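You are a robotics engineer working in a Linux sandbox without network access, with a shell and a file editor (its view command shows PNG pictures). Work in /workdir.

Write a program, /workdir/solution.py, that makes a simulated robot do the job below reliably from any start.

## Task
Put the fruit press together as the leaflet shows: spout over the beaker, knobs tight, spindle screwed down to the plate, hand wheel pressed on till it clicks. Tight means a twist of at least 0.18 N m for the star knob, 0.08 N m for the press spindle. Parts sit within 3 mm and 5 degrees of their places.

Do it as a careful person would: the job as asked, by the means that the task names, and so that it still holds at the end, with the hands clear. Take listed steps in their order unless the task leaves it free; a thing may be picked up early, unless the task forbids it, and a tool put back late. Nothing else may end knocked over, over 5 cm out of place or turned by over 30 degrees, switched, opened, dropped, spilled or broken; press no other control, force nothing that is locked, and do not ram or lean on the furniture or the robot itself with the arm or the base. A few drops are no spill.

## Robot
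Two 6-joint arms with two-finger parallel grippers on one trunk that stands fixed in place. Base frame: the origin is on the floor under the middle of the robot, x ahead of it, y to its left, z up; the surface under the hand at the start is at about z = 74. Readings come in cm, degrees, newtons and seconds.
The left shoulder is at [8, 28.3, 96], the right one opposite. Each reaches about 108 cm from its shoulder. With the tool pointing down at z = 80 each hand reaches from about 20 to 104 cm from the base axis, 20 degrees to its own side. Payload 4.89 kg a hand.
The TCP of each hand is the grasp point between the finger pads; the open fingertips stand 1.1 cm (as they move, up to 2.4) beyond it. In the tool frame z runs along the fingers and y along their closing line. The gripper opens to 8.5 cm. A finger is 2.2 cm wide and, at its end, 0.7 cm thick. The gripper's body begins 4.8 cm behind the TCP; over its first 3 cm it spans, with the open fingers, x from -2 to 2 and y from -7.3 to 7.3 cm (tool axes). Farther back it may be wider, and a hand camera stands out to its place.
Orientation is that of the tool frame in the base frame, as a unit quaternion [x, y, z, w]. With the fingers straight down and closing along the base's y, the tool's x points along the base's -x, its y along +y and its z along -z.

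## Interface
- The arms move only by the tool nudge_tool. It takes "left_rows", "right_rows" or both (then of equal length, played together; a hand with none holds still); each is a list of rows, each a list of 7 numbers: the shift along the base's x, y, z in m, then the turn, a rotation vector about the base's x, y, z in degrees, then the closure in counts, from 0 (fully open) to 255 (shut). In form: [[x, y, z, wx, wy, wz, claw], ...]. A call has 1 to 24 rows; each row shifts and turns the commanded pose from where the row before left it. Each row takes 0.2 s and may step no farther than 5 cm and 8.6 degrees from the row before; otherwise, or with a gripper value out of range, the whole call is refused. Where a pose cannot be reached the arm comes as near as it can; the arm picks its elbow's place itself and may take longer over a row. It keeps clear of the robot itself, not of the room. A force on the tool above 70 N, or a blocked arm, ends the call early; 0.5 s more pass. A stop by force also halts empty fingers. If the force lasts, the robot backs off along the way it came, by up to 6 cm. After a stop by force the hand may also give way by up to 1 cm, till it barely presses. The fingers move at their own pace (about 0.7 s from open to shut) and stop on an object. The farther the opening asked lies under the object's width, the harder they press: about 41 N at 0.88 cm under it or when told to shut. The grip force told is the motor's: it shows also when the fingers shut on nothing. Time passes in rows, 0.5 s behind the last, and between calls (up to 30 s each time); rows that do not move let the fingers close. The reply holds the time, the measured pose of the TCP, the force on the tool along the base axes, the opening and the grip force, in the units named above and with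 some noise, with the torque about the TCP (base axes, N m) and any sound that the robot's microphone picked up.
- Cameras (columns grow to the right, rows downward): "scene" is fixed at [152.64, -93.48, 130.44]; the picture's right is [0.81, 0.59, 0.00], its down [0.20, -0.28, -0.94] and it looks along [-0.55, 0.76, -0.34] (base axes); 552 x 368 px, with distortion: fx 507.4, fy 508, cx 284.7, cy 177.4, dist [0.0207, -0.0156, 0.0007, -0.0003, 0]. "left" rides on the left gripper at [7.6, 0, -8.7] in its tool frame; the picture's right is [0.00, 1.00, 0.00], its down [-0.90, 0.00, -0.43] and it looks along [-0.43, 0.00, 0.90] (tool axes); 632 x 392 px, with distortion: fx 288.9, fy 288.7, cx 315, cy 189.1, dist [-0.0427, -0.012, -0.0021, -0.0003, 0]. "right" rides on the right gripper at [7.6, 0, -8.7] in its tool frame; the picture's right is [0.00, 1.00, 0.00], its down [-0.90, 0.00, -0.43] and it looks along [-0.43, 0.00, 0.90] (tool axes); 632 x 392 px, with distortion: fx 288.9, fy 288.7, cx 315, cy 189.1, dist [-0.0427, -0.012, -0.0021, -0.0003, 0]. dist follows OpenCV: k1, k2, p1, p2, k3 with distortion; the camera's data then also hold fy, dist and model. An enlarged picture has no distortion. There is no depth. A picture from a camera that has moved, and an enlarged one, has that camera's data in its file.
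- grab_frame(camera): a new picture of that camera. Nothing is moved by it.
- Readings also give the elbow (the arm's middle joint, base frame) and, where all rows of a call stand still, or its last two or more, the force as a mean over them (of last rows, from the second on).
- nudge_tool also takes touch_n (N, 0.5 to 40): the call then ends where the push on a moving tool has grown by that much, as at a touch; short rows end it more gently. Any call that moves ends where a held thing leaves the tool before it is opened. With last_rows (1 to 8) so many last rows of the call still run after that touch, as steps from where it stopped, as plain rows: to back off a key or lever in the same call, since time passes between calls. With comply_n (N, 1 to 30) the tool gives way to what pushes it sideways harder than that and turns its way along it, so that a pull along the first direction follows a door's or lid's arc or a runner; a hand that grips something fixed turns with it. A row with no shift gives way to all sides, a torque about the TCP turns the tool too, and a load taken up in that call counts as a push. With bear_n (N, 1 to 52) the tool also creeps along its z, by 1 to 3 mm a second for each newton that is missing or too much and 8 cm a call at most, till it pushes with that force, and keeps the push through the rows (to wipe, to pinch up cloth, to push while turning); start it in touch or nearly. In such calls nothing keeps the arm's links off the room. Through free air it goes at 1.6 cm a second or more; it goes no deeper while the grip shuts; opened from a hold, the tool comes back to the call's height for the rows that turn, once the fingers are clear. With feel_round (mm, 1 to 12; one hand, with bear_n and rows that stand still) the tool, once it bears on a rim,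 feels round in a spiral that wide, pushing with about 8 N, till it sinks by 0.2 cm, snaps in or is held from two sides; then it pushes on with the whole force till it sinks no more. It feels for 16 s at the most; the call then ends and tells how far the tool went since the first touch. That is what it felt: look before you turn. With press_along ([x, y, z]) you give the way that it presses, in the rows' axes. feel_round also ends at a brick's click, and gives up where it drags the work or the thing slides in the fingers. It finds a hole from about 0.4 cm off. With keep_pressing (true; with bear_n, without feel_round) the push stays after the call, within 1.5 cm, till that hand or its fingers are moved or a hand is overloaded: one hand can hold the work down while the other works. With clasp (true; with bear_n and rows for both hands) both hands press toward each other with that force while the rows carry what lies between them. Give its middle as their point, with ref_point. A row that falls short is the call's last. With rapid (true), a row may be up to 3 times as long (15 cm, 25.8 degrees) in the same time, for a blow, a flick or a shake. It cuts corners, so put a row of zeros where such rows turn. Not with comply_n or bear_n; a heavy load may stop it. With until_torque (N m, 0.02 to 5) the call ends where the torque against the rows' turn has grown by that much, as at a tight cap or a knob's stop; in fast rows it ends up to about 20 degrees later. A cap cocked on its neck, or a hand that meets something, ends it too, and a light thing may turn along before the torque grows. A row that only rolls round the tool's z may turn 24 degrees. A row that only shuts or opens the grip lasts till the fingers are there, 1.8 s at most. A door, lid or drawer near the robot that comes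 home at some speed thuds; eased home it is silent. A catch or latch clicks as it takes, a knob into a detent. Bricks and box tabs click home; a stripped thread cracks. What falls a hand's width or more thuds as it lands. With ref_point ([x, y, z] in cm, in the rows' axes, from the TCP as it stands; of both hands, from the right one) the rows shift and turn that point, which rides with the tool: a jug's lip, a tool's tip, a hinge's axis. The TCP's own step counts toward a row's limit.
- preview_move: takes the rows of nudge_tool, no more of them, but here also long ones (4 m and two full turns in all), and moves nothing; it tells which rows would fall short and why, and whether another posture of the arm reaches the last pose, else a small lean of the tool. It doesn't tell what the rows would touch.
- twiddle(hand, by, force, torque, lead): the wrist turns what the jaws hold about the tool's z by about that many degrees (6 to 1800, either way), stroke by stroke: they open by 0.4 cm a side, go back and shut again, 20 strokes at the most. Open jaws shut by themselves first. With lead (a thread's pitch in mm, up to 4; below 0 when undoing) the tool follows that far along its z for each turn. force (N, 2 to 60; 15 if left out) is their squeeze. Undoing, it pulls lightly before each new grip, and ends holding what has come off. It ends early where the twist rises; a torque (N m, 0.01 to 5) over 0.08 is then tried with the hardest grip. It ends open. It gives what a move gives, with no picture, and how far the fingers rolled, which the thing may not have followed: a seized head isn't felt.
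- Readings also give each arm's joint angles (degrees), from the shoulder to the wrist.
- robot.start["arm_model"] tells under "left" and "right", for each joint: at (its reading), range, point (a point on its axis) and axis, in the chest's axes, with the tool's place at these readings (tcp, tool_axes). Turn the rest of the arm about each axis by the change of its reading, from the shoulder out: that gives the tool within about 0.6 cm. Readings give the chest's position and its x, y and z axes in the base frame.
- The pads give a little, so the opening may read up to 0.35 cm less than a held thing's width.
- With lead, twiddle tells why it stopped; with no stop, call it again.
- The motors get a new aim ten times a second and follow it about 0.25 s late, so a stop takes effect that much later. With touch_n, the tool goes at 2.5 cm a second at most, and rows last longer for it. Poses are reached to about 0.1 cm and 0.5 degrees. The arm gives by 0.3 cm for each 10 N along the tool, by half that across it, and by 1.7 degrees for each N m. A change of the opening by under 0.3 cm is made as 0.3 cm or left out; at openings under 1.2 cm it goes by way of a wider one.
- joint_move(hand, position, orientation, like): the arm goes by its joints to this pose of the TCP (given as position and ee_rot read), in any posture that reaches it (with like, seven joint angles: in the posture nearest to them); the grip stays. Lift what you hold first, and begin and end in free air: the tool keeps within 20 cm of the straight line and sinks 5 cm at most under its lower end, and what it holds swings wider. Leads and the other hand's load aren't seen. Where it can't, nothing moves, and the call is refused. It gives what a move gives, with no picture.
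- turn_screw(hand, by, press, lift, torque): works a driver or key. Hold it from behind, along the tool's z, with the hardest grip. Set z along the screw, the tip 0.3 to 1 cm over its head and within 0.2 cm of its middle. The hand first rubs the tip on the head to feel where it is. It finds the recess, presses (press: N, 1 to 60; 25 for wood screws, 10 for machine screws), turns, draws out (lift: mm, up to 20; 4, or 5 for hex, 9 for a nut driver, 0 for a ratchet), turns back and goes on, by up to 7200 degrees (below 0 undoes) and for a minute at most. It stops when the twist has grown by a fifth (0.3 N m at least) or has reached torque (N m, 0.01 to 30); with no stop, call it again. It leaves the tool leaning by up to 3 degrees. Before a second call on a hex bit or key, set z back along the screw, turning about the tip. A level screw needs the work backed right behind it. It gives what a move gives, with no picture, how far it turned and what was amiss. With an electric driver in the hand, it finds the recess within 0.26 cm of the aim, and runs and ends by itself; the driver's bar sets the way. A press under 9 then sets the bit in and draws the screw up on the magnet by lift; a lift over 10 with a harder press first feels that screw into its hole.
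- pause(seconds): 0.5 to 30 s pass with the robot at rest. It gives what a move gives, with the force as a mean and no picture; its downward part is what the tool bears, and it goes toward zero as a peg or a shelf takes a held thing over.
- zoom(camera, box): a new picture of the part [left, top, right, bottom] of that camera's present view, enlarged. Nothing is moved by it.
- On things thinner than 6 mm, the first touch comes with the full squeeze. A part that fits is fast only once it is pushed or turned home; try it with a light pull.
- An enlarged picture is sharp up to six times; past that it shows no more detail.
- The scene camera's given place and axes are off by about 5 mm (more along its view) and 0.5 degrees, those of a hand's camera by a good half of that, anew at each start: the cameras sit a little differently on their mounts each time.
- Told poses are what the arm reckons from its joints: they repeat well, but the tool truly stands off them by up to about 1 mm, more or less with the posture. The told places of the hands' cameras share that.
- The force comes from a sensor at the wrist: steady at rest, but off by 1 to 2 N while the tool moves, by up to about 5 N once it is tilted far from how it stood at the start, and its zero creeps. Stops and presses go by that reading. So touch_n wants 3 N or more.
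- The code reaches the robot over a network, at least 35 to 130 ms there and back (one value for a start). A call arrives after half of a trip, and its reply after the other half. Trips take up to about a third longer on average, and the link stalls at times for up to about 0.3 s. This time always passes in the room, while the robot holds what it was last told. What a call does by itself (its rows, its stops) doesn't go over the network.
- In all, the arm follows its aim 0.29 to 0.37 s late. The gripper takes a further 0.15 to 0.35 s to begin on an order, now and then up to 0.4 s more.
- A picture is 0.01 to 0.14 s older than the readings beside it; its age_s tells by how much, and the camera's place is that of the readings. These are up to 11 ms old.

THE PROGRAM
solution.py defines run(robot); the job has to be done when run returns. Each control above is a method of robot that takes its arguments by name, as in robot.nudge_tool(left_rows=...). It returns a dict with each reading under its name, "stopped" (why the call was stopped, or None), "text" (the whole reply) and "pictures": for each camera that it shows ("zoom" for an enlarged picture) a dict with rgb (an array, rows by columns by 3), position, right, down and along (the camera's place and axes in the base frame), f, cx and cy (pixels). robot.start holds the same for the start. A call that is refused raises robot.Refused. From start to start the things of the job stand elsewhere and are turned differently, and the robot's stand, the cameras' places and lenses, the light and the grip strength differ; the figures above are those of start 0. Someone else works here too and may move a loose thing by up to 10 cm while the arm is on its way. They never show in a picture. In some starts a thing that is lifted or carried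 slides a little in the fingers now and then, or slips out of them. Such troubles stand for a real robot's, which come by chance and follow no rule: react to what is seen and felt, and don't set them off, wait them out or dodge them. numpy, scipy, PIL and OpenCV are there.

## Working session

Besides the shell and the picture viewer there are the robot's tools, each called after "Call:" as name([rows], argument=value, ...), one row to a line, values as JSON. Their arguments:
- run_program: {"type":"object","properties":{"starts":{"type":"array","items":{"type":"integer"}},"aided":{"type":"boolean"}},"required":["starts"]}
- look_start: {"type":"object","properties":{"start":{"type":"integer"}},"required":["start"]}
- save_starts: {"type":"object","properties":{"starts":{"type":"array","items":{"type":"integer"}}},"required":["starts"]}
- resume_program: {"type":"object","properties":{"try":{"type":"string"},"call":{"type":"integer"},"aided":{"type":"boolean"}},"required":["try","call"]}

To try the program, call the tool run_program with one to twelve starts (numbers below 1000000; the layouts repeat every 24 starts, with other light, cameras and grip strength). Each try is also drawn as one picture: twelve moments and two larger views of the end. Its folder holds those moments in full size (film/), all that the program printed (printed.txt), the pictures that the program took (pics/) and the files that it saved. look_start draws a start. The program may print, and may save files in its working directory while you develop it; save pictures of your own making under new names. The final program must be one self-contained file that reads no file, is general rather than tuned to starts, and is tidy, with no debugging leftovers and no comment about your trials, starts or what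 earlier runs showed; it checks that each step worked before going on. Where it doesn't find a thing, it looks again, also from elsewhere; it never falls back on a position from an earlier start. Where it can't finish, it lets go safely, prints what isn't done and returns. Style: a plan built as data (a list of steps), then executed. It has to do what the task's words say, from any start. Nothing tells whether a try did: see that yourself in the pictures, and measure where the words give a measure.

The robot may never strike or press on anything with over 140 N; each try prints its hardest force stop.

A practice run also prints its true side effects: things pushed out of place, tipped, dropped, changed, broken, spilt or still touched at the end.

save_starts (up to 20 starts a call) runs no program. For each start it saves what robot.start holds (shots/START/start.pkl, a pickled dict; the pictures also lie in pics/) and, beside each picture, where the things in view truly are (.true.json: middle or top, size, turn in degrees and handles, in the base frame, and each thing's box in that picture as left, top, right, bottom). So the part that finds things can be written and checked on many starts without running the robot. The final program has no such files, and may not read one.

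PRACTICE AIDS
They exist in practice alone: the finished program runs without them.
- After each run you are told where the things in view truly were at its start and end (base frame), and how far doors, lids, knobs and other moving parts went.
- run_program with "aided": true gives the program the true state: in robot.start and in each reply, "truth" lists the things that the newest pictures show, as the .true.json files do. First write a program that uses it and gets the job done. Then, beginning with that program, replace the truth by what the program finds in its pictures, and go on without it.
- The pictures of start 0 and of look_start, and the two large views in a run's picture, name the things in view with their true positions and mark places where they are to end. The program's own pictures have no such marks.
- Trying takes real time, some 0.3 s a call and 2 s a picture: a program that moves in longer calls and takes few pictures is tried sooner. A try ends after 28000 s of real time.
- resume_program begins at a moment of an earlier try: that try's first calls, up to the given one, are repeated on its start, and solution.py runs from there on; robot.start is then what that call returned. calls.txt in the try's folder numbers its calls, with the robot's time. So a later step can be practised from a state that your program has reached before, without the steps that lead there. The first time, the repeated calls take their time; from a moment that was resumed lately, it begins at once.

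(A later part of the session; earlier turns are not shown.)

```bash
cd /workdir; cat src/40_arm.py src/45_hand.py src/50_grips.py src/55_winder.py
```

```text
# ---------------------------------------------------------------- the arms' build

SHOULDER = np.array([6.0, 42.0, 96.0])
UPPER_ARM, FOREARM, WRIST_ASIDE, WRIST_LINK, TOOL_LENGTH = 42.5, 39.2, 13.4, 10.0, 24.2
JOINT_LOW, JOINT_HIGH = np.array([(-60, 100), (-60, 105), (14, 155), (-60, 265), (10, 170), (-170, 170)], float).T
DOWN = np.diag([-1.0, 1.0, -1.0, 1.0])
CAMERA = shift(7.6, 0, -8.7) @ turn(Y, -25.55) @ turn(Z, 90)


def mirrored(poses, side):
    """The poses as the left arm has them, for side 1 (left) or -1 (right), and back."""
    mirror = np.diag([1.0, side, 1.0, 1.0])
    return mirror @ poses @ mirror


def joints_for(poses, side):
    """The joint angles for a stack of tool poses; NaN where the arm falls short."""
    poses = mirrored(poses, side)
    x, y, z = (poses[:, :3, 3] - TOOL_LENGTH * poses[:, :3, 2] - SHOULDER).T
    out = np.sqrt(np.maximum(x * x + y * y - WRIST_ASIDE ** 2, 1))
    heading = np.arctan2(y, x) + np.arctan2(WRIST_ASIDE, out)
    wrist = Rotation.from_rotvec(-heading[:, None] * Z).as_matrix() @ (poses @ DOWN)[:, :3, :3]
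    nod, roll = np.arctan2(wrist[:, 0, 2], wrist[:, 2, 2]), np.arctan2(wrist[:, 1, 0], wrist[:, 1, 1])
    sway = np.arccos(np.clip(wrist[:, 1, 2], -1, 1))
    out, z = out - WRIST_LINK * np.cos(nod), z + WRIST_LINK * np.sin(nod)
    elbow = np.arccos(np.clip((out ** 2 + z ** 2 - UPPER_ARM ** 2 - FOREARM ** 2) / (2 * UPPER_ARM * FOREARM), -1, 1))
    lift = np.arctan2(out, z) - np.arctan2(FOREARM * np.sin(elbow), UPPER_ARM + FOREARM * np.cos(elbow))
    joints = np.degrees(np.stack([-heading, lift, elbow, lift + elbow - nod, sway, roll], 1))
    joints[((joints < JOINT_LOW) | (joints > JOINT_HIGH)).any(1)] = np.nan
    return joints


def arm_at(joints, side):
    """For a stack of joint angles: the tool poses, and the centres and radii of balls that cover the links."""
    swivel, lift, elbow, bend, sway, roll = np.radians(joints).T

    def link(length, angle):
        return length * np.stack([np.sin(angle), 0 * angle, np.cos(angle)], 1)

    nod = lift + elbow - bend
    heading = Rotation.from_rotvec(-swivel[:, None] * Z).as_matrix()
    hand = Rotation.from_euler("YXZ", np.stack([nod, sway - np.pi / 2, roll], 1)).as_matrix() @ DOWN[:3, :3]
    crook = link(UPPER_ARM, lift)
    cuff = crook + link(FOREARM, lift + elbow)
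    aside = -WRIST_ASIDE * Y
    wrist = cuff + aside + link(WRIST_LINK, nod + np.pi / 2)
    stretches = [(crook / 2 + aside, crook + aside, 5.6, 6), (crook + 1.25 * aside, crook, 6.2, 4), (crook, cuff, 4.4, 14),
                 (cuff + 3 * Y, cuff + 1.1 * aside, 4.8, 6), (1.3 * (cuff + aside) - 0.3 * wrist, wrist, 4.8, 5),
                 (wrist - 2.5 * hand[:, :, 2], wrist + 9 * hand[:, :, 2], 4.6, 4)]
    centres = np.concatenate([np.linspace(a, b, count, axis=1) for a, b, _, count in stretches], 1)
    radii = np.concatenate([np.full(count, radius) for _, _, radius, count in stretches])
    poses = np.tile(np.eye(4), (len(joints), 1, 1))
    poses[:, :3, :3] = heading @ hand
    poses[:, :3, 3] = SHOULDER + np.einsum("nij,nj->ni", heading, wrist + TOOL_LENGTH * hand[:, :, 2])
    return mirrored(poses, side), (SHOULDER + centres @ heading.transpose(0, 2, 1)) * [1, side, 1], radii


def hand_balls(gap):
    """Balls that cover a hand, in the tool frame: x, y, z, radius and the room each would like round it."""
    face, tip = gap / 2, fingertip(gap)
    finger = [(x, face + y, tip - z, 0.12, 0.4) for x in (-1, 0, 1) for y in (0.1, 0.6) for z in (0.1, 0.8, 1.7, 2.7, 3.7)]
    finger += [(x, face + 1.1, tip - z, 0.45, 0.4) for x in (-0.6, 0.6) for z in (1.3, 2.3, 3.3)]
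    finger += [(x, face + y, tip - z, 1.1, 0.6) for x in (-1, 1) for y, z in ((1.4, 4.7), (2.8, 5.2))]
    finger += [(0, y, -6.8, 2.3, 1) for y in (0.9, 3.1, 5.2)]
    body = [(0, 0, z, 4.4, 1.5) for z in (-10.5, -13)] + [(4.5, 0, -13, 3, 1.5), (8.3, 0, -10.2, 3.5, 1.5)]
    return np.concatenate([finger, np.multiply(finger, [1, -1, 1, 1, 1]), body])


def gripper(gap):
    """A hand as it hides things in pictures, in the tool frame."""
    finger = Shape([Box((-1.2, 1.2), (0, 0.7), (-3.8, 0.05)), Box((-1.2, 1.2), (0.5, 1.6), (-5, -0.6)),
                    Box((-2, 2), (0.1, 4.5), (-9, -4.1))])
    pose = shift(0, gap / 2, fingertip(gap))
    return Shape([Box((-2, 2), (-4, 4), (-8, -6.5)), Tube(4.2, -28, -7.5), Box((4, 11), (-2.6, 2.6), (-14, -9.6))],
                 members=[(finger, pose), (finger, turn(Z, 180) @ pose)])


def carried(poses, points):
    """Where points of the tool frame lie for each of a stack of tool poses."""
    return points @ poses[:, :3, :3].transpose(0, 2, 1) + poses[:, None, :3, 3]

# ---------------------------------------------------------------- moving a hand

WIDE_OPEN = 8.5
ROW_SHIFT, ROW_TURN, ROW_ROLL, ROWS_A_CALL = 4.0, 8.0, 23.5, 24
NO_LOAD = np.zeros((0, 5))


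class Trouble(Exception):
    """Something did not go as it should."""


class NoWay(Trouble):
    """A hand cannot get somewhere; it has not moved."""


class Moved(Trouble):
    def __init__(self, name):
        super().__init__(f"the {name} is not where it was seen")
        self.name = name


def clearance(points, obstacles):
    """How far each point is from the nearest of the (shape, pose) obstacles, up to 12 cm."""
    distance = np.full(len(points), 12.0)
    for shape, pose in obstacles:
        local = apply(inv(pose), points)
        near = np.flatnonzero(np.einsum("ij,ij->i", local, local) < (shape.extent + 12) ** 2)
        distance[near] = np.minimum(distance[near], shape.distance(local[near]))
    return distance


def room(joints, side, balls, obstacles, extra=0.0):
    """For each set of joint angles, the least share of the room that a ball would like; below 0 it touches."""
    poses, links, radii = arm_at(joints, side)
    points = np.concatenate([carried(poses, balls[:, :3]), links], 1)
    free = clearance(points.reshape(-1, 3), obstacles).reshape(points.shape[:2]) - np.r_[balls[:, 3], radii]
    return np.min(free / (np.r_[balls[:, 4], np.full(len(radii), 2.5)] + extra), axis=1, initial=1)


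def raised(pose, side, height):
    """Joint angles that have the tool this high over a pose, drawn in as far as the reach needs."""
    inward = unit((SHOULDER * [1, side, 1] - place_of(pose)) * [1, 1, 0])
    rise = max(0.0, height - pose[2, 3]) * Z
    joints = joints_for(np.array([shift(*(rise + pull * inward)) @ pose for pull in np.arange(30)]), side)
    return joints[np.argmax(np.isfinite(joints[:, 0]))]


def stages(nodes, side):
    """Joint angles, half a row apart, on the way through the nodes."""
    way = [nodes[0][None]]
    for start, end in zip(nodes, nodes[1:]):
        poses = arm_at(np.linspace(start, end, 9), side)[0]
        moves = [difference(a, b) for a, b in zip(poses, poses[1:])]
        rows = int(np.ceil(8 * max(max(norm(d) / ROW_SHIFT, norm(w) / ROW_TURN) for d, w in moves) - 1e-3))
        way.append(np.linspace(start, end, 2 * rows + 1)[1:])
    return np.concatenate(way)


class Hand:
    """One arm with its gripper and camera, and what it read last."""

    def __init__(self, robot, name, side):
        self.robot, self.name, self.side = robot, name, side
        self.clicked = False
        self.read(robot.start)
        self.asked = self.gap
        self.mount, self.load = np.eye(4), NO_LOAD
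        self.parked, self.way_out = False, None
        self.lens = View(robot.grab_frame(camera=name)["pictures"][name])

    def read(self, reply):
        """Takes over a reply's readings and tells why it stopped, if it did."""
        self.pose = shift(*reply[self.name + "_position"])
        self.pose[:3, :3] = Rotation.from_quat(reply[self.name + "_ee_rot"]).as_matrix()
        self.joints = np.delete(reply[self.name + "_joint angles"], 2)
        self.gap = reply[self.name + "_finger_gap"]
        self.force = np.array(reply.get(self.name + "_mean force", reply[self.name + "_wrist_force"]))
        self.torque = np.array(reply[self.name + "_ft_torque"])
        self.clicked |= any(sound in str(reply.get("heard")) for sound in ("snap", "click"))
        return reply["stopped"]

    def rows(self, moves):
        claw = float(np.clip((WIDE_OPEN - self.asked) * 30, 0, 255))
        return {self.name + "_rows": [[*map(float, np.r_[np.divide(d, 100), w]), claw] for d, w in moves]}

    def play(self, moves, **options):
        """Plays (shift, turn) rows and tells why they stopped, if they did."""
        for first in range(0, len(moves), ROWS_A_CALL):
            stopped = self.read(self.robot.nudge_tool(**self.rows(moves[first:first + ROWS_A_CALL]), **options))
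            if stopped:
                return stopped
        return None

    def rest(self, rows=2, **options):
        return self.play([(0 * Z, 0 * Z)] * rows, **options)

    def open_to(self, gap):
        self.asked = min(gap, WIDE_OPEN)
        return self.rest(1)

    def straight(self, goal, pace=1.0, **options):
        """Moves on a straight line, by pace cm a row."""
        way, rotation = difference(self.pose, goal)
        count = max(1, int(np.ceil(max(norm(way) / pace, norm(rotation) / 4))))
        return self.play([(way / count, rotation / count)] * count, **options)

    def follow(self, poses, **options):
        """Moves by the steps from each pose to the next."""
        return self.play([difference(a, b) for a, b in zip(poses, poses[1:])], **options)

    def reach_in(self, goal):
        """Moves the open fingers round a thing, stopping at a touch."""
        self.way_out = self.pose
        if self.straight(goal, touch_n=4) and norm(place_of(goal) - place_of(self.pose)) > 0.3:
            raise Trouble(f"the {self.name} hand met something")

    def holds(self, width):
        return abs(self.gap - width) < min(0.5, 0.6 * width)

    def routes(self, goal, obstacles):
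        """Ways to the goal that touch nothing, as tool poses a row apart, the best first."""
        balls = np.concatenate([hand_balls(max(self.gap, self.asked)), self.load])
        start, end = self.joints, joints_for(goal[None], self.side)[0]
        drawn_in = raised(shift(50, 30 * self.side, 0) @ DOWN, self.side, TABLE + 46)
        choices = [[start, end]] if norm(place_of(goal) - place_of(self.pose)) < 12 else []
        for height in TABLE + np.array([15, 21, 27, 33, 41, 50]):
            up, over = raised(self.pose, self.side, height), raised(goal, self.side, height)
            choices += [[start, up, over, end]] + [[start, up, drawn_in, over, end]] * (height in TABLE + np.array([21, 33]))
        found = []
        for nodes in choices:
            if np.isfinite(end).all():
                joints = stages([node for node in nodes if np.isfinite(node).all()], self.side)
                share = room(joints, self.side, balls, obstacles, extra=2.5)
                if share.min() > min(0, share[0] - 0.03, share[-1] - 0.03):
                    found.append((len(joints) + 40 * ((1 - share) ** 2).sum(), joints))
        return [arm_at(joints[::2], self.side)[0] for _, joints in sorted(found, key=lambda route: route[0])]

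    def travel(self, goal, obstacles):
        """Goes to the goal through free air and comes to rest there."""
        for poses in self.routes(goal, obstacles):
            poses = [self.pose, *poses[1:-1], goal]
            sparse = poses[:-1:len(poses) // (ROWS_A_CALL - 1) + 1] + [goal]
            preview = self.robot.preview_move(**self.rows([difference(a, b) for a, b in zip(sparse, sparse[1:])]))
            if "every row is in reach" not in preview["text"]:
                continue
            self.parked, self.way_out = False, None
            stopped = self.follow([*poses, goal])
            way, rotation = difference(self.pose, goal)
            if stopped or norm(way) > 1 or norm(rotation) > 3:
                raise Trouble(f"the {self.name} hand did not arrive ({stopped or 'it fell short'})")
            return
        raise NoWay(f"the {self.name} hand has no free way")

    def solid(self):
        """The arm and hand as an obstacle."""
        _, links, radii = arm_at(self.joints[None], self.side)
        arm = Balls(apply(inv(self.pose), links[0]), radii)
        return Shape([arm], members=[(gripper(self.gap), np.eye(4))]), self.pose

    def picture(self, point=None, radius=0.0):
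        """A view of all that the camera sees, or an enlarged one of a ball round the point."""
        box = np.r_[0, 0, self.lens.size]
        if point is not None:
            self.lens.pose = self.pose @ CAMERA
            box = self.lens.frame(point, radius)
        reply = self.robot.zoom(camera=self.name, box=[int(edge) for edge in box])
        return View(reply["pictures"]["zoom"], self.mount, [(gripper(self.gap), self.pose)])

# ---------------------------------------------------------------- choosing a grip

PLAY = 1.4
STAND_OFF = 5.0
LIFT = 4.0


@dataclass
class Grip:
    """The tool's pose in a part's frame, the width that it holds and how unsure that hold is."""

    pose: np.ndarray
    width: float
    cost: float = 0.0


def grips_of(kind):
    for site in kind.sites:
        balls = np.concatenate([hand_balls(site.width + PLAY / 2), hand_balls(site.width + PLAY)])
        for pitch, depth in itertools.product(range(-site.steepest, site.steepest + 1, 15), site.depths):
            pose = site.pose @ turn(Y, pitch) @ DOWN @ shift(0, 0, depth - fingertip(site.width))
            if (kind.shape.distance(apply(pose, balls[:, :3])) > balls[:, 3]).all():
                yield Grip(pose, site.width, site.cost + 5 * (site.depths[0] - depth))


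def pushes(height):
    """Ways to set shut fingertips on the middle of a top at a height: plumb, or leaning on the edge of one."""
    for lean in 0, 8, -8, 16, -16, 24, -24:
        yield Grip(shift(0, 0, height) @ turn(X, lean) @ shift(0, 0.5 * np.sign(lean), fingertip(0)) @ DOWN, 0.0, abs(lean) / 4)


def squared(kind, pose):
    """The same pose of a round part, turned about its axis till its y is level."""
    if kind.period >= 180 or tilt_of(pose) < 1:
        return pose
    return pose @ turn(Z, np.degrees(np.arctan2(pose[2, 1], pose[2, 0])))


def backed(poses, distance=STAND_OFF):
    return poses @ shift(0, 0, -distance)


def lean_cost(poses):
    lean = np.degrees(np.arccos(np.clip(-poses[:, 2, 2], -1, 1)))
    return np.where(lean < 100, (lean / 30) ** 2 + lean / 30, np.inf)


@dataclass
class Station:
    """Where a part is taken or put: the poses that it may have there, how far it rises from there, and what is in the way."""

    poses: np.ndarray
    rise: float
    obstacles: list
    shunned: list = ()
    watched: bool = False

    def stages(self, grip):
        tools, wide = self.poses @ grip.pose, grip.width + PLAY
        return [(tools, wide), (tools, grip.width), (backed(tools, 2), wide), (backed(tools), wide),
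                (shift(0, 0, self.rise) @ tools, grip.width)]

    def reach_costs(self, grip, side):
        """How awkward each pose is for the arm with this grip; infinite if it is out of reach."""
        tools = self.poses @ grip.pose
        cost = lean_cost(tools) + 1.5 * self.watched * (1 - np.abs(tools[:, 1, 1]))
        for shunned_side, tool in self.shunned:
            apart = norm(tools[:, :3, :3] - tool[:3, :3], axis=(1, 2)) + norm(tools[:, :3, 3] - place_of(tool), axis=1) / 4
            cost += 8 * (side == shunned_side) * np.exp(-(apart / 0.6) ** 2)
        joints = joints_for(np.concatenate([stage for stage, _ in self.stages(grip)]), side).reshape(-1, len(tools), 6)
        cramped = np.exp(-np.minimum(joints - JOINT_LOW, JOINT_HIGH - joints) / 12).sum((0, 2))
        return cost + np.nan_to_num(cramped, nan=np.inf)

    def costs(self, grip, side):
        """The same with the want of room added; infinite if the hand would touch something."""
        cost = self.reach_costs(grip, side)
        for stage, gap in self.stages(grip):
            left = np.isfinite(cost)
            if left.any():
                share = room(joints_for(stage[left], side), side, hand_balls(gap), self.obstacles)
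                cost[left] += np.where(share > 0.15, 5 * (1 - share) ** 2, np.inf)
        return cost


@dataclass
class Transfer:
    """A way to bring a part to a station: the hand's side, the grip, and the part's pose that the grip refers to."""

    cost: float = np.inf
    side: int = 0
    grip: Grip = None
    pose: np.ndarray = None


def best_transfer(kind, source, target, limit=100.0):
    """The easiest transfer from one station to another; its cost is infinite if there is none under the limit."""
    options = []
    for grip, side in itertools.product(grips_of(kind) if limit > 0 else (), (1, -1)):
        own = grip.cost + max(0.0, -side * source.poses[0, 1, 3]) / 3
        options.append((own + source.reach_costs(grip, side).min() + target.reach_costs(grip, side).min(), own, grip, side))
    best = Transfer()
    for least, own, grip, side in sorted(options, key=lambda option: option[0]):
        if least < limit:
            taking = own + source.costs(grip, side)
            if taking.min() < limit:
                cost = taking.min() + target.costs(grip, side).min()
                if cost < limit:
                    limit, best = cost, Transfer(cost, side, grip, source.poses[taking.argmin()])
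    return best


def longest_stroke(kind, station):
    """The side and grip that turn a standing round part farthest at a time, the yaw to begin at, and how far they turn."""
    strokes = []
    for grip, side in itertools.product(grips_of(kind), (1, -1)):
        lean = 180 - tilt_of(grip.pose)
        if lean < 35 and grip.cost < 2:
            costs = station.costs(grip, side)
            for first in np.flatnonzero(np.isfinite(costs)):
                onward = np.r_[np.roll(costs[::-1], first + 1), np.inf]
                count = np.argmax(np.isinf(onward))
                sweep = (count - 1) * kind.period
                merit = sweep - 4 * lean - 10 * (onward[:count].mean() + grip.cost)
                strokes.append((merit, side, grip, first * kind.period, sweep))
    if not strokes:
        raise Trouble(f"no hand reaches the {kind.name}")
    return max(strokes, key=lambda stroke: stroke[0])[1:]


# ---------------------------------------------------------------- turning a part on its thread

class Winder:
    """A hand round a standing part. Its angle counts clockwise, from 0 to the sweep of a stroke."""

    def __init__(self, hand, grip, axis, sweep, pitch, lowest):
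        self.hand, self.grip, self.axis, self.sweep, self.pitch, self.lowest = hand, grip, axis, sweep, pitch, lowest
        self.angle = self.turned = self.idle_twist = 0.0
        self.idle_force = hand.force

    def arc(self, angle, drift=np.zeros(3)):
        """The tool's poses, a row apart, on the way to an angle while the axis drifts."""
        pace = ROW_ROLL if tilt_of(self.grip.pose) > 179 else ROW_TURN
        return [shift(*(share * drift)) @ self.axis @ turn(Z, -self.angle - share * (angle - self.angle)) @ self.grip.pose
                for share in np.linspace(0, 1, int(abs(angle - self.angle) / pace) + 2)]

    def twist(self):
        """The torque, in N m, with which the part resists a clockwise turn."""
        lever = (place_of(self.hand.pose) - place_of(self.axis)) / 100
        return self.hand.torque[2] + np.cross(lever, self.hand.force)[2] - self.idle_twist

    def grip_at(self, angle, gap):
        """Lets go, swings round the part to an angle and shuts the fingers to a gap."""
        self.hand.open_to(self.grip.width + PLAY / 2)
        self.hand.follow([self.hand.pose, *self.arc(angle)])
        self.angle, self.idle_force = angle, self.hand.force
        self.idle_twist += self.twist()
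        self.hand.open_to(gap)
        if not self.hand.holds(self.grip.width):
            raise Trouble("the fingers missed the part to turn")

    def turn_to(self, angle, **options):
        """Turns the part along its thread, giving way to what pushes sideways, and tells why it stopped, if it did."""
        sink = min(self.pitch * (angle - self.angle) / 360, self.axis[2, 3] - self.lowest)
        drift = np.r_[np.clip(0.01 * (self.hand.force - self.idle_force)[:2], -0.1, 0.1), -sink]
        poses = self.arc(angle, drift)
        stopped = self.hand.follow(poses, **options)
        if stopped:
            angle = self.angle - difference(poses[0], self.hand.pose)[1][2]
        self.turned += angle - self.angle
        self.angle, self.axis = angle, shift(*drift) @ self.axis
        return stopped

    def run_down(self):
        """One quick stroke with a light grip. Tells whether the part began to resist."""
        self.grip_at(0, self.grip.width - 0.35)
        self.hand.play([(-0.1 * Z, 0 * Z)])
        return any(self.turn_to(angle, until_torque=0.1) for angle in np.linspace(0, self.sweep, self.sweep // 120 + 2)[1:])

    def tighten(self, torque):
        """Turns by small steps with the hardest grip for as long as the part resists. Tells whether it took the torque."""
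        self.grip_at(0, 0)
        twists = []
        while self.angle < self.sweep and (len(twists) < 10 or np.mean(twists[-10:]) > torque / 4):
            self.turn_to(self.angle + 3)
            twists.append(self.twist())
            if sum(twists[-10:]) > 10 * torque:
                return True
        return False

    def undo(self):
        """Turns the part back by a turn more than it went on."""
        while self.turned > -360:
            self.grip_at(self.sweep, 0)
            if self.turn_to(0):
                return
```

```bash
cd /workdir; cat src/60_bench.py exp/hooks.py
```

```text
# ---------------------------------------------------------------- keeping track of the table

LOOKOUT = shift(*place_of(CAMERA)) @ turn(Y, -15)
BOARDS = ("wide board", "narrow board")
PARTS = ("pan", "basket", "plate", "beam", "wheel", "spindle", "first knob", "second knob", "beaker")
ON_THE_TABLE = (0.5, 0.5, 0.03, 0.02, 0.02, 3)
NEAR_BY = (0.4, 0.4, 0.05, 0.5, 0.5, 3)
CAMERA_DOUBT = (0.15, 0.15, 0.08, 0.15, 0.15, 0.2)

# Rounds of looks over the table, as the left camera's x, y, lean and roll; the right camera mirrors them.
SURVEYS = [[(68, 2, 8, 90), (68, 44, -8, -90)], [(45, 8, 8, 90), (75, 35, 0, -90)]]


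def gazing(point, distance, bearing, slant, roll):
    """The tool pose whose camera looks at a point from a distance."""
    return shift(*point) @ turn(Z, bearing) @ turn(Y, slant) @ turn(Z, roll) @ shift(0, 0, distance) @ DOWN @ inv(LOOKOUT)


def overhead(side, x, y, lean, roll):
    return mirrored(shift(x, y, TABLE + 58) @ turn(X, lean) @ turn(Z, roll) @ DOWN @ shift(*-place_of(CAMERA)), side)


def middle_of(shape, pose):
    return apply(pose, shape.corners).mean(0)


class Bench:
    """The hands, and what their cameras have shown: the places of things, and the parts' poses on the foot."""

    def __init__(self, robot):
        self.hands = {1: Hand(robot, "left", 1), -1: Hand(robot, "right", -1)}
        self.places, self.fitted = {}, {}
        self.calibrated = False

    def shape_of(self, name, but=()):
        shape = KINDS[name].shape
        if name != "foot":
            return shape
        return Shape(shape.solids, shape.walls, [(KINDS[part].shape, pose) for part, pose in self.fitted.items() if part not in but])

    def things(self, but=()):
        return [(self.shape_of(name, but), pose) for name, pose in self.places.items() if name not in but]

    def obstacles(self, but=()):
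        """The things, the table, and whatever may stand low on either side of the work."""
        lane = abs(self.places["wide board"][1, 3]) + 34 if "wide board" in self.places else 54
        furniture = [Box((-99, 199), (-199, 199), (0, TABLE))]
        furniture += [Box((-99, 199), (side * lane, side * 199), (0, TABLE + 30)) for side in self.hands]
        return [(Shape(furniture), np.eye(4)), *self.things(but)]

    def travel(self, hand, goal):
        hand.travel(goal, [*self.obstacles(), self.hands[-hand.side].solid()])

    def go_to_best(self, hand, poses, costs):
        """Goes to the cheapest pose that has a free way to it and tells which that is."""
        for index in np.argsort(costs)[:8]:
            if np.isfinite(costs[index]):
                try:
                    self.travel(hand, poses[index])
                    return index
                except NoWay:
                    continue
        raise NoWay(f"the {hand.name} hand cannot get where it is needed")

    def view_costs(self, hand, poses, name, point):
        """How awkward it is to look at a thing from each pose, and the joint angles there."""
        joints = joints_for(poses, hand.side)
        costs, reached = np.full(len(poses), np.inf), np.isfinite(joints[:, 0])
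        if reached.any():
            obstacles = [*self.obstacles(), self.hands[-hand.side].solid()]
            share = room(joints[reached], hand.side, hand_balls(WIDE_OPEN), obstacles, extra=2.5)
            costs[reached] = np.where(share > 0.3, 30 * (1 - share), np.inf)
        eyes = carried(poses, place_of(CAMERA)[None])[:, 0]
        for aside in ring(2.5, 0, 4):
            costs += 20 * Shape(members=self.things([name])).blocks(np.tile(point + aside, (len(eyes), 1)), eyes)
        return costs, np.nan_to_num(joints)

    def park(self, hand):
        """Brings a hand to its own side, where it is out of the way and sees the press."""
        if not hand.parked:
            foot = place_of(self.places["foot"])
            poses = np.array([gazing(foot + 12 * Z, distance, hand.side * bearing, 56, roll)
                              for distance in (54, 60) for bearing in range(90, 140, 10) for roll in (150, 180, 210)])
            costs, _ = self.view_costs(hand, poses, "foot", foot + 5 * Z)
            hand.asked = WIDE_OPEN
            self.go_to_best(hand, poses, costs + np.arange(len(poses)) / 10)
            hand.parked = True

    def look_round(self, hand, name, point, radius, distance, count):
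        """Enlarged views of a ball round the point, from directions and with rolls that differ."""
        self.park(self.hands[-hand.side])
        hand.asked = WIDE_OPEN
        angles = itertools.product(range(0, 360, 30), (12, 25, 38), range(0, 360, 45))
        poses = np.array([gazing(point, distance, *each) for each in angles])
        costs, joints = self.view_costs(hand, poses, name, point)
        ways = unit(carried(poses, place_of(CAMERA)[None])[:, 0] - point)
        views = []
        for _ in range(count):
            index = self.go_to_best(hand, poses, costs + np.abs(joints - hand.joints).max(1) / 8)
            views.append(hand.picture(point, radius))
            costs += 60 * np.exp(-(norm(ways - ways[index], axis=1) / 0.55) ** 2)
            costs += 20 * (count - 2) * np.exp(-((joints[:, 5] - joints[index, 5]) / 80) ** 2)
        return views

    def survey(self, stations):
        """Views of the whole table from above, each with the hand that took it."""
        views = []
        for hand in sorted(self.hands.values(), key=lambda hand: hand.side * hand.pose[1, 3]):
            hand.asked = WIDE_OPEN
            if "leaflet" not in self.places and hand.pose[2, 3] < TABLE + 44:
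                hand.straight(shift(0, 0, TABLE + 44 - hand.pose[2, 3]) @ hand.pose, ROW_SHIFT)
            if hand.side * hand.pose[1, 3] < 30:
                self.travel(hand, overhead(hand.side, *stations[-1]))
        for hand, station in itertools.product(self.hands.values(), stations):
            with suppress(NoWay):
                self.travel(hand, overhead(hand.side, *station))
            views += [(hand, hand.picture(np.array([x, 23 * hand.side, TABLE]), 24)) for x in (47, 90)]
        return views

    def locate(self, name, views):
        """Finds one of the large things in views from afar."""
        kind, screens = KINDS[name], self.things(PARTS)
        spots = Chart(views, (70, 0), 52, screens).spots(name, 3)
        if kind.shape.walls:
            spots = [Sighting(views, self.shape_of(name), place_of(spot), screens).resting(kind, spot) for spot, _ in spots]
        pose, score = max(spots, key=likeliness)
        if score > 0.35:
            self.places[name] = shift(*place_of(pose)[:2], TABLE) @ turn(Z, yaw_of(pose))

    def calibrate_cameras(self):
        for hand in self.hands.values():
            foot = self.places["foot"]
            views = self.look_round(hand, "foot", apply(foot, np.array([0, -2, 4])), 14, 34, 5)
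            mount, pose, score = calibrate(views, self.shape_of("foot"), foot)
            if score < 0.4:
                del self.places["foot"]
                raise Trouble("the foot is not where it was seen")
            hand.mount, self.places["foot"] = mount, pose
        self.calibrated = True

    def taken(self, point):
        """Whether a place on the table is that of a part already found."""
        return any(norm((middle_of(shape, pose) - point)[:2]) < 2 or shape.distance(apply(inv(pose), point + 1.5 * Z[None]))[0] < 0.3
                   for shape, pose in self.things(["leaflet", "foot", *BOARDS]))

    def likely_spots(self, chart, kind, floors=(0,)):
        """Where a part may rest on the table or, above that, on the press; the likeliest first."""
        spots = [spot for marks in MARKS if marks.endswith(kind.name) for floor in floors for spot in chart.spots(marks, 6, floor)]
        return [pose for pose, score in sorted(spots, key=likeliness, reverse=True)
                if score > 0.1 and not self.taken(place_of(pose)) and (pose[2, 3] == TABLE or self.near_press(place_of(pose)))]

    def near_press(self, point):
        return norm((point - place_of(self.places["foot"]))[:2]) < 13

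    def inspect(self, name, point):
        """Looks closely for a part near a point and tells whether it is there."""
        kind = KINDS[name]
        hand = self.hands[1 if point[1] > 0 else -1]
        try:
            views = self.look_round(hand, name, point + 2 * Z, max(8.0, kind.shape.extent + 1), 28, 2)
        except NoWay:
            return False
        spots = self.likely_spots(Chart(views, point, 14), kind, range(17 if self.near_press(point) else 1))
        for spot in [spot for spot in spots if norm((place_of(spot) - point)[:2]) < 9][:3]:
            pose, score = Sighting(views, kind.shape, place_of(spot), self.things(BOARDS)).resting(kind, spot)
            if score > 0.5:
                self.places[name] = pose
                return True
        return False

    def still_there(self, name, views, within):
        """Whether the views show a thing where it was last seen."""
        known = self.places[name]
        pose, score = fit(views, self.shape_of(name), known, NEAR_BY, 0.5, self.things([name]))
        way, rotation = difference(known, pose)
        return score > 0.3 and norm(way) < within and norm(rotation) < 12 * within

    def take_stock(self, needed):
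        """Looks over the table for all that is missing or has moved, till the needed things are found."""
        for stations in SURVEYS:
            taken_by = self.survey(stations)
            views = [view for _, view in taken_by]
            for name in ("foot", *BOARDS, *PARTS):
                if name in self.places and not self.still_there(name, views, 0.5):
                    del self.places[name]
            for name in ("leaflet", "foot", *BOARDS):
                if name not in self.places:
                    self.locate(name, views)
            if "foot" not in self.places:
                continue
            if not self.calibrated:
                self.calibrate_cameras()
                for hand, view in taken_by:
                    view.pose = view.told @ hand.mount
                for name in self.places.keys() & BOARDS:
                    self.places[name] = fit(views, SHAPES[name], self.places[name], ON_THE_TABLE, 0.8, self.things([name]))[0]
            chart = Chart(views, (70, 0), 52, self.things(["foot", *BOARDS, *PARTS]))
            for name in PARTS:
                if name not in self.places and name not in self.fitted:
                    any(self.inspect(name, place_of(spot)) for spot in self.likely_spots(chart, KINDS[name])[:3])
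            if all(name in self.places for name in needed):
                return
        raise Trouble(f"found no {', '.join(name for name in ('foot', *needed) if name not in self.places)}")

    def watch(self, hand, name, guess):
        """Both cameras' views of a part at the press, each set right by the press itself."""
        other, press = self.hands[-hand.side], self.shape_of("foot", [name])
        screens = [(KINDS[name].shape, guess), *self.things(["foot"])]
        hand.rest(1)
        views = [hand.picture(), other.picture((2 * place_of(guess) + place_of(self.places["foot"]) + 6 * Z) / 3, 13)]
        views[1].screens.append(hand.solid())
        foot, score = fit(views, press, self.places["foot"], ON_THE_TABLE, 0.7, screens)
        if score < 0.35:
            raise Moved("foot")
        self.places["foot"] = foot = shift(*place_of(foot)[:2], TABLE) @ turn(Z, yaw_of(foot))
        for view in views:
            view.pose = foot @ inv(fit([view], press, foot, CAMERA_DOUBT, 0.3, screens)[0]) @ view.pose
        return views

    def free_spots(self, name):
        """Points on flat, free ground between the things where a part has room to be put down."""
        radius = norm(KINDS[name].shape.corners[:, :2], axis=1).max()
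        foot, spots = place_of(self.places["foot"]), []
        boards = [(SHAPES[board], self.places[board]) for board in BOARDS if board in self.places]
        known = np.concatenate([apply(pose, shape.corners) for shape, pose in self.things(["leaflet"])])
        hull = cv2.convexHull(known[:, :2].astype(np.float32))
        for x, y in itertools.product(foot[0] + np.arange(-24, 25, 2), np.arange(-36, 37, 2)):
            on_board = clearance(ring(min(radius, 4.5) + 1, TABLE + BOARD / 2, at=(x, y)), boards) < 0
            point = np.array([x, y, TABLE + BOARD * on_board[0]])
            free = clearance(point[None] + Z, self.things([name, *BOARDS]))[0]
            over = clearance(np.concatenate([ring(r, TABLE + 1.5, 24, (x, y)) for r in np.arange(0, radius + 2.5, 0.7)]), boards)
            if on_board.all() == on_board.any() and free > radius + 2 and over.min() > 0.3 \
                    and cv2.pointPolygonTest(hull, (float(x), float(y)), True) > 2:
                spots.append((min(free - radius, 6), point))
        return [point for _, point in sorted(spots, key=lambda spot: -spot[0])]


# ================= DEV HOOKS
import pickle,time,traceback,glob,os,builtins
np.set_printoptions(precision=2,suppress=True,linewidth=200)
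LOG=open('log.txt','w');CLOCK=[0,0];T0=time.time()
def log(*a): builtins.print(f'[{CLOCK[1]} {CLOCK[0]:.0f}s]',*a,file=LOG,flush=True)
def print(*a): log('PRINT',*a);builtins.print(*[str(x)[:130] for x in a])
TNAMES={'fruit press foot':'foot','juice beaker':'beaker','juice pan':'pan','press basket':'basket','pressing plate':'plate','cross beam':'beam','star knob':'knob','press spindle':'spindle','hand wheel':'wheel','fruit press leaflet':'leaflet','press beam board':'wide board','press basket board':'narrow board'}
MID={'foot':(0,-3.3,8.2),'beaker':(0,0,1.7),'pan':(0,-1.6,1.35),'basket':(0,0,3.5),'plate':(0,0,1.6),'beam':(0,0,.7),'knob':(0,0,1.05),'spindle':(0,0,4.05),'wheel':(0,0,1.4),'wide board':(0,0,1.6),'narrow board':(0,0,.4),'leaflet':(0,0,13.3)}
TRUTH={};SHOTS=[];STATE={}
def ds(p): return f"{place_of(p)} y{yaw_of(p):.1f} t{tilt_of(p):.1f}"
def terr(n,p):
    c=apply(p,np.array(MID[n]))
    if not TRUTH.get(n): return ''
    t=min(TRUTH[n],key=lambda t:norm(c-t['centre']))
    return f"ERR {c-t['centre']} truetilt {t['tilt']}"+(f" dyaw {wrap(yaw_of(p)-t['yaw'],180):.1f}" if n in('foot','pan','beam') else '')
class Spy:
    def __init__(s,robot): s.r=robot;s.start=robot.start;s.Refused=robot.Refused
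    def __getattr__(s,n):
        def f(**k):
            r=getattr(s.r,n)(**k);s.last=r;CLOCK[1]+=1;CLOCK[0]=r.get('clock',CLOCK[0])
            new={}
            for t in r.get('truth') or []:
                if t['name'] in TNAMES: new.setdefault(TNAMES[t['name']],[]).append(t)
            TRUTH.update(new)
            if n=='preview_move' and 'every row is in reach' not in r['text']: log('PREVIEW',r['text'][:400])
            if n in('nudge_tool','twiddle'):
                h=k.get('hand') or ('left' if 'left_rows' in k else 'right');o={a:b for a,b in k.items() if 'rows' not in a}
                ex=[l[:230] for l in r['text'].split('\n') if not any(l.startswith(w) for w in ['left_','right_','chest','clock','left joints','right joints'])]
                log('  .',h[0],len(k.get(h+'_rows',[])),o or '',np.array(r[h+'_position']),'g',r[h+'_finger_gap'],round(r[h+'_grip_force']),'F',np.array(r[h+'_wrist_force']),'M',np.array(r[h+'_ft_torque']),'q',r[h+'_joint angles'][3],r[h+'_joint angles'][6],*ex)
            return r
        return f
def name_of(shape): return next((n for n,s in SHAPES.items() if s.walls is shape.walls),'?')
DEPTH=[0]
def overlay(views,shape,pose,screens,tag):
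    ims=[]
    for v in views[:2]:
        im=np.clip(v.rgb,0,255).astype(np.uint8)[...,::-1].copy();t=Trace(v,shape,pose,.1,screens)
        for p,k in zip(v.project(apply(pose,t.points))[0],t.hits(pose)): cv2.circle(im,tuple(int(a) for a in np.round(p*16)),14,(0,255,0) if k>.5 else (255,0,255),-1,cv2.LINE_AA,4)
        ims.append(cv2.resize(im,(int(im.shape[1]*392/im.shape[0]),392)))
    cv2.imwrite(f'o{CLOCK[1]:04d}_{tag}.jpg'.replace(' ','_'),np.hstack(ims))
_fit=fit
def fit(views,shape,guess,spread,farthest,screens=(),axes=np.eye(4)):
    p,s=_fit(views,shape,guess,spread,farthest,screens,axes)
    if not DEPTH[0]:
        n=name_of(shape);log('  fit',n,len(views),'sc %.2f'%s,'moved',*difference(guess,p),terr(n,p))
        k=(CLOCK[1],n)
        if len(views)<3 and s>STATE.get(k,-1) and spread is not CAMERA_DOUBT and (n!='foot' or s<.5): STATE[k]=s;overlay(views,shape,p,screens,n)
    return p,s
_resting=Sighting.resting
def resting(self,kind,spot):
    DEPTH[0]+=1;p,s=_resting(self,kind,spot);DEPTH[0]-=1;log('  settle',kind.name,'sc %.2f'%s,ds(p),terr(kind.name,p))
    if len(self.views)<3: overlay(self.views,self.shape,p,self.screens,'settle_'+kind.name)
    return p,s
Sighting.resting=resting
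_calibrate=calibrate
def calibrate(*a):
    r=_calibrate(*a);log('calibrate',*difference(np.eye(4),r[0]),terr('foot',r[1]),round(r[2],2));return r
def traced(cls,name):
    f=getattr(cls,name)
    def g(self,*a,**k):
        log(name,*[x if isinstance(x,str) else f'cost {x.cost:.1f} side {x.side} pitch {180-tilt_of(x.grip.pose):.0f} w {x.grip.width} gc {x.grip.cost:.1f}' if isinstance(x,Transfer) else '' for x in a]);return f(self,*a,**k)
    setattr(cls,name,g)
for c,ns in ((Bench,'take_stock inspect'),(Fitter,'fetch pick carry put_down let_go recover come_at'),(Fit,'lower check'),(Winder,'undo')):
    for n in ns.split():
        if hasattr(c,n): traced(c,n)
_tw=Winder.twist;TW=[]
def twist(self):
    t=_tw(self);TW.append(round(float(t),2));return t
Winder.twist=twist
_tg=Winder.tighten
def tighten(self,t):
    TW.clear();a=self.turned;r=_tg(self,t);log('tighten at %.2f turns'%(a/360),'sweep',self.sweep,'pitch %.0f'%(180-tilt_of(self.grip.pose)),r,*TW[1:]);return r
Winder.tighten=tighten
_picture=Hand.picture
def picture(self,*a):
    v=_picture(self,*a);p=self.robot.last['pictures']['zoom'];F=STATE['fitter']
    pickle.dump(dict(pic=dict(p,rgb=cv2.imencode('.png',p['rgb'])[1]),cam=self.name,truth=dict(TRUTH),**snapshot(F)),open(f'v{CLOCK[1]:04d}.pkl','wb'));return v
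Hand.picture=picture
def snapshot(F):
    return dict(places=dict(F.places),fitted=dict(F.fitted),fast=set(F.fast),held=F.held,grip=F.grip and vars(F.grip),side=F.hand and F.hand.side,calibrated=F.calibrated,call=CLOCK[1],clock=CLOCK[0],
                hands={s:{k:v for k,v in vars(h).items() if k not in('robot','lens')} for s,h in F.hands.items()})
_attempt=attempt
def attempt(step,fitter,*a):
    STATE['fitter']=fitter;fitter.hands[1].read(fitter.hands[1].robot.pause(seconds=0.5))
    log('=====',step,'real %.0f cpu %.0f'%(time.time()-T0,time.process_time()))
    pickle.dump(dict(snapshot(fitter),step=str(step)),open(f"state{CLOCK[1]:04d}.pkl",'wb'))
    return _attempt(step,fitter,*a)
_run=run;_init=Fitter.__init__
def run(robot):
    robot=Spy(robot)
    if robot.start.get('clock',0)>0:
        S=[pickle.load(open(f,'rb')) for f in sorted(glob.glob('/workdir/runs/*/state*.pkl'))[::-1]]
        S=min(S,key=lambda s:abs(s['clock']-robot.start['clock'])+sum(norm(place_of(h['pose'])-robot.start[h['name']+'_position']) for h in s['hands'].values()))
        CLOCK[:]=S['clock'],S['call'];log('RESUME',S['step'],robot.start['clock'])
        def init(self,robot):
            _init(self,robot);self.places,self.fitted,self.calibrated=S['places'],S['fitted'],S['calibrated'];self.hand=self.hands.get(S['side']);self.fast=S.get('fast',set())
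            for s,h in self.hands.items(): vars(h).update({k:v for k,v in S['hands'][s].items() if k in('mount','parked','asked')})
        Fitter.__init__=init
    try: _run(robot)
    except Exception: log(traceback.format_exc());builtins.print(traceback.format_exc()[-400:])
    log('END real %.0f cpu %.0f'%(time.time()-T0,time.process_time()))
```

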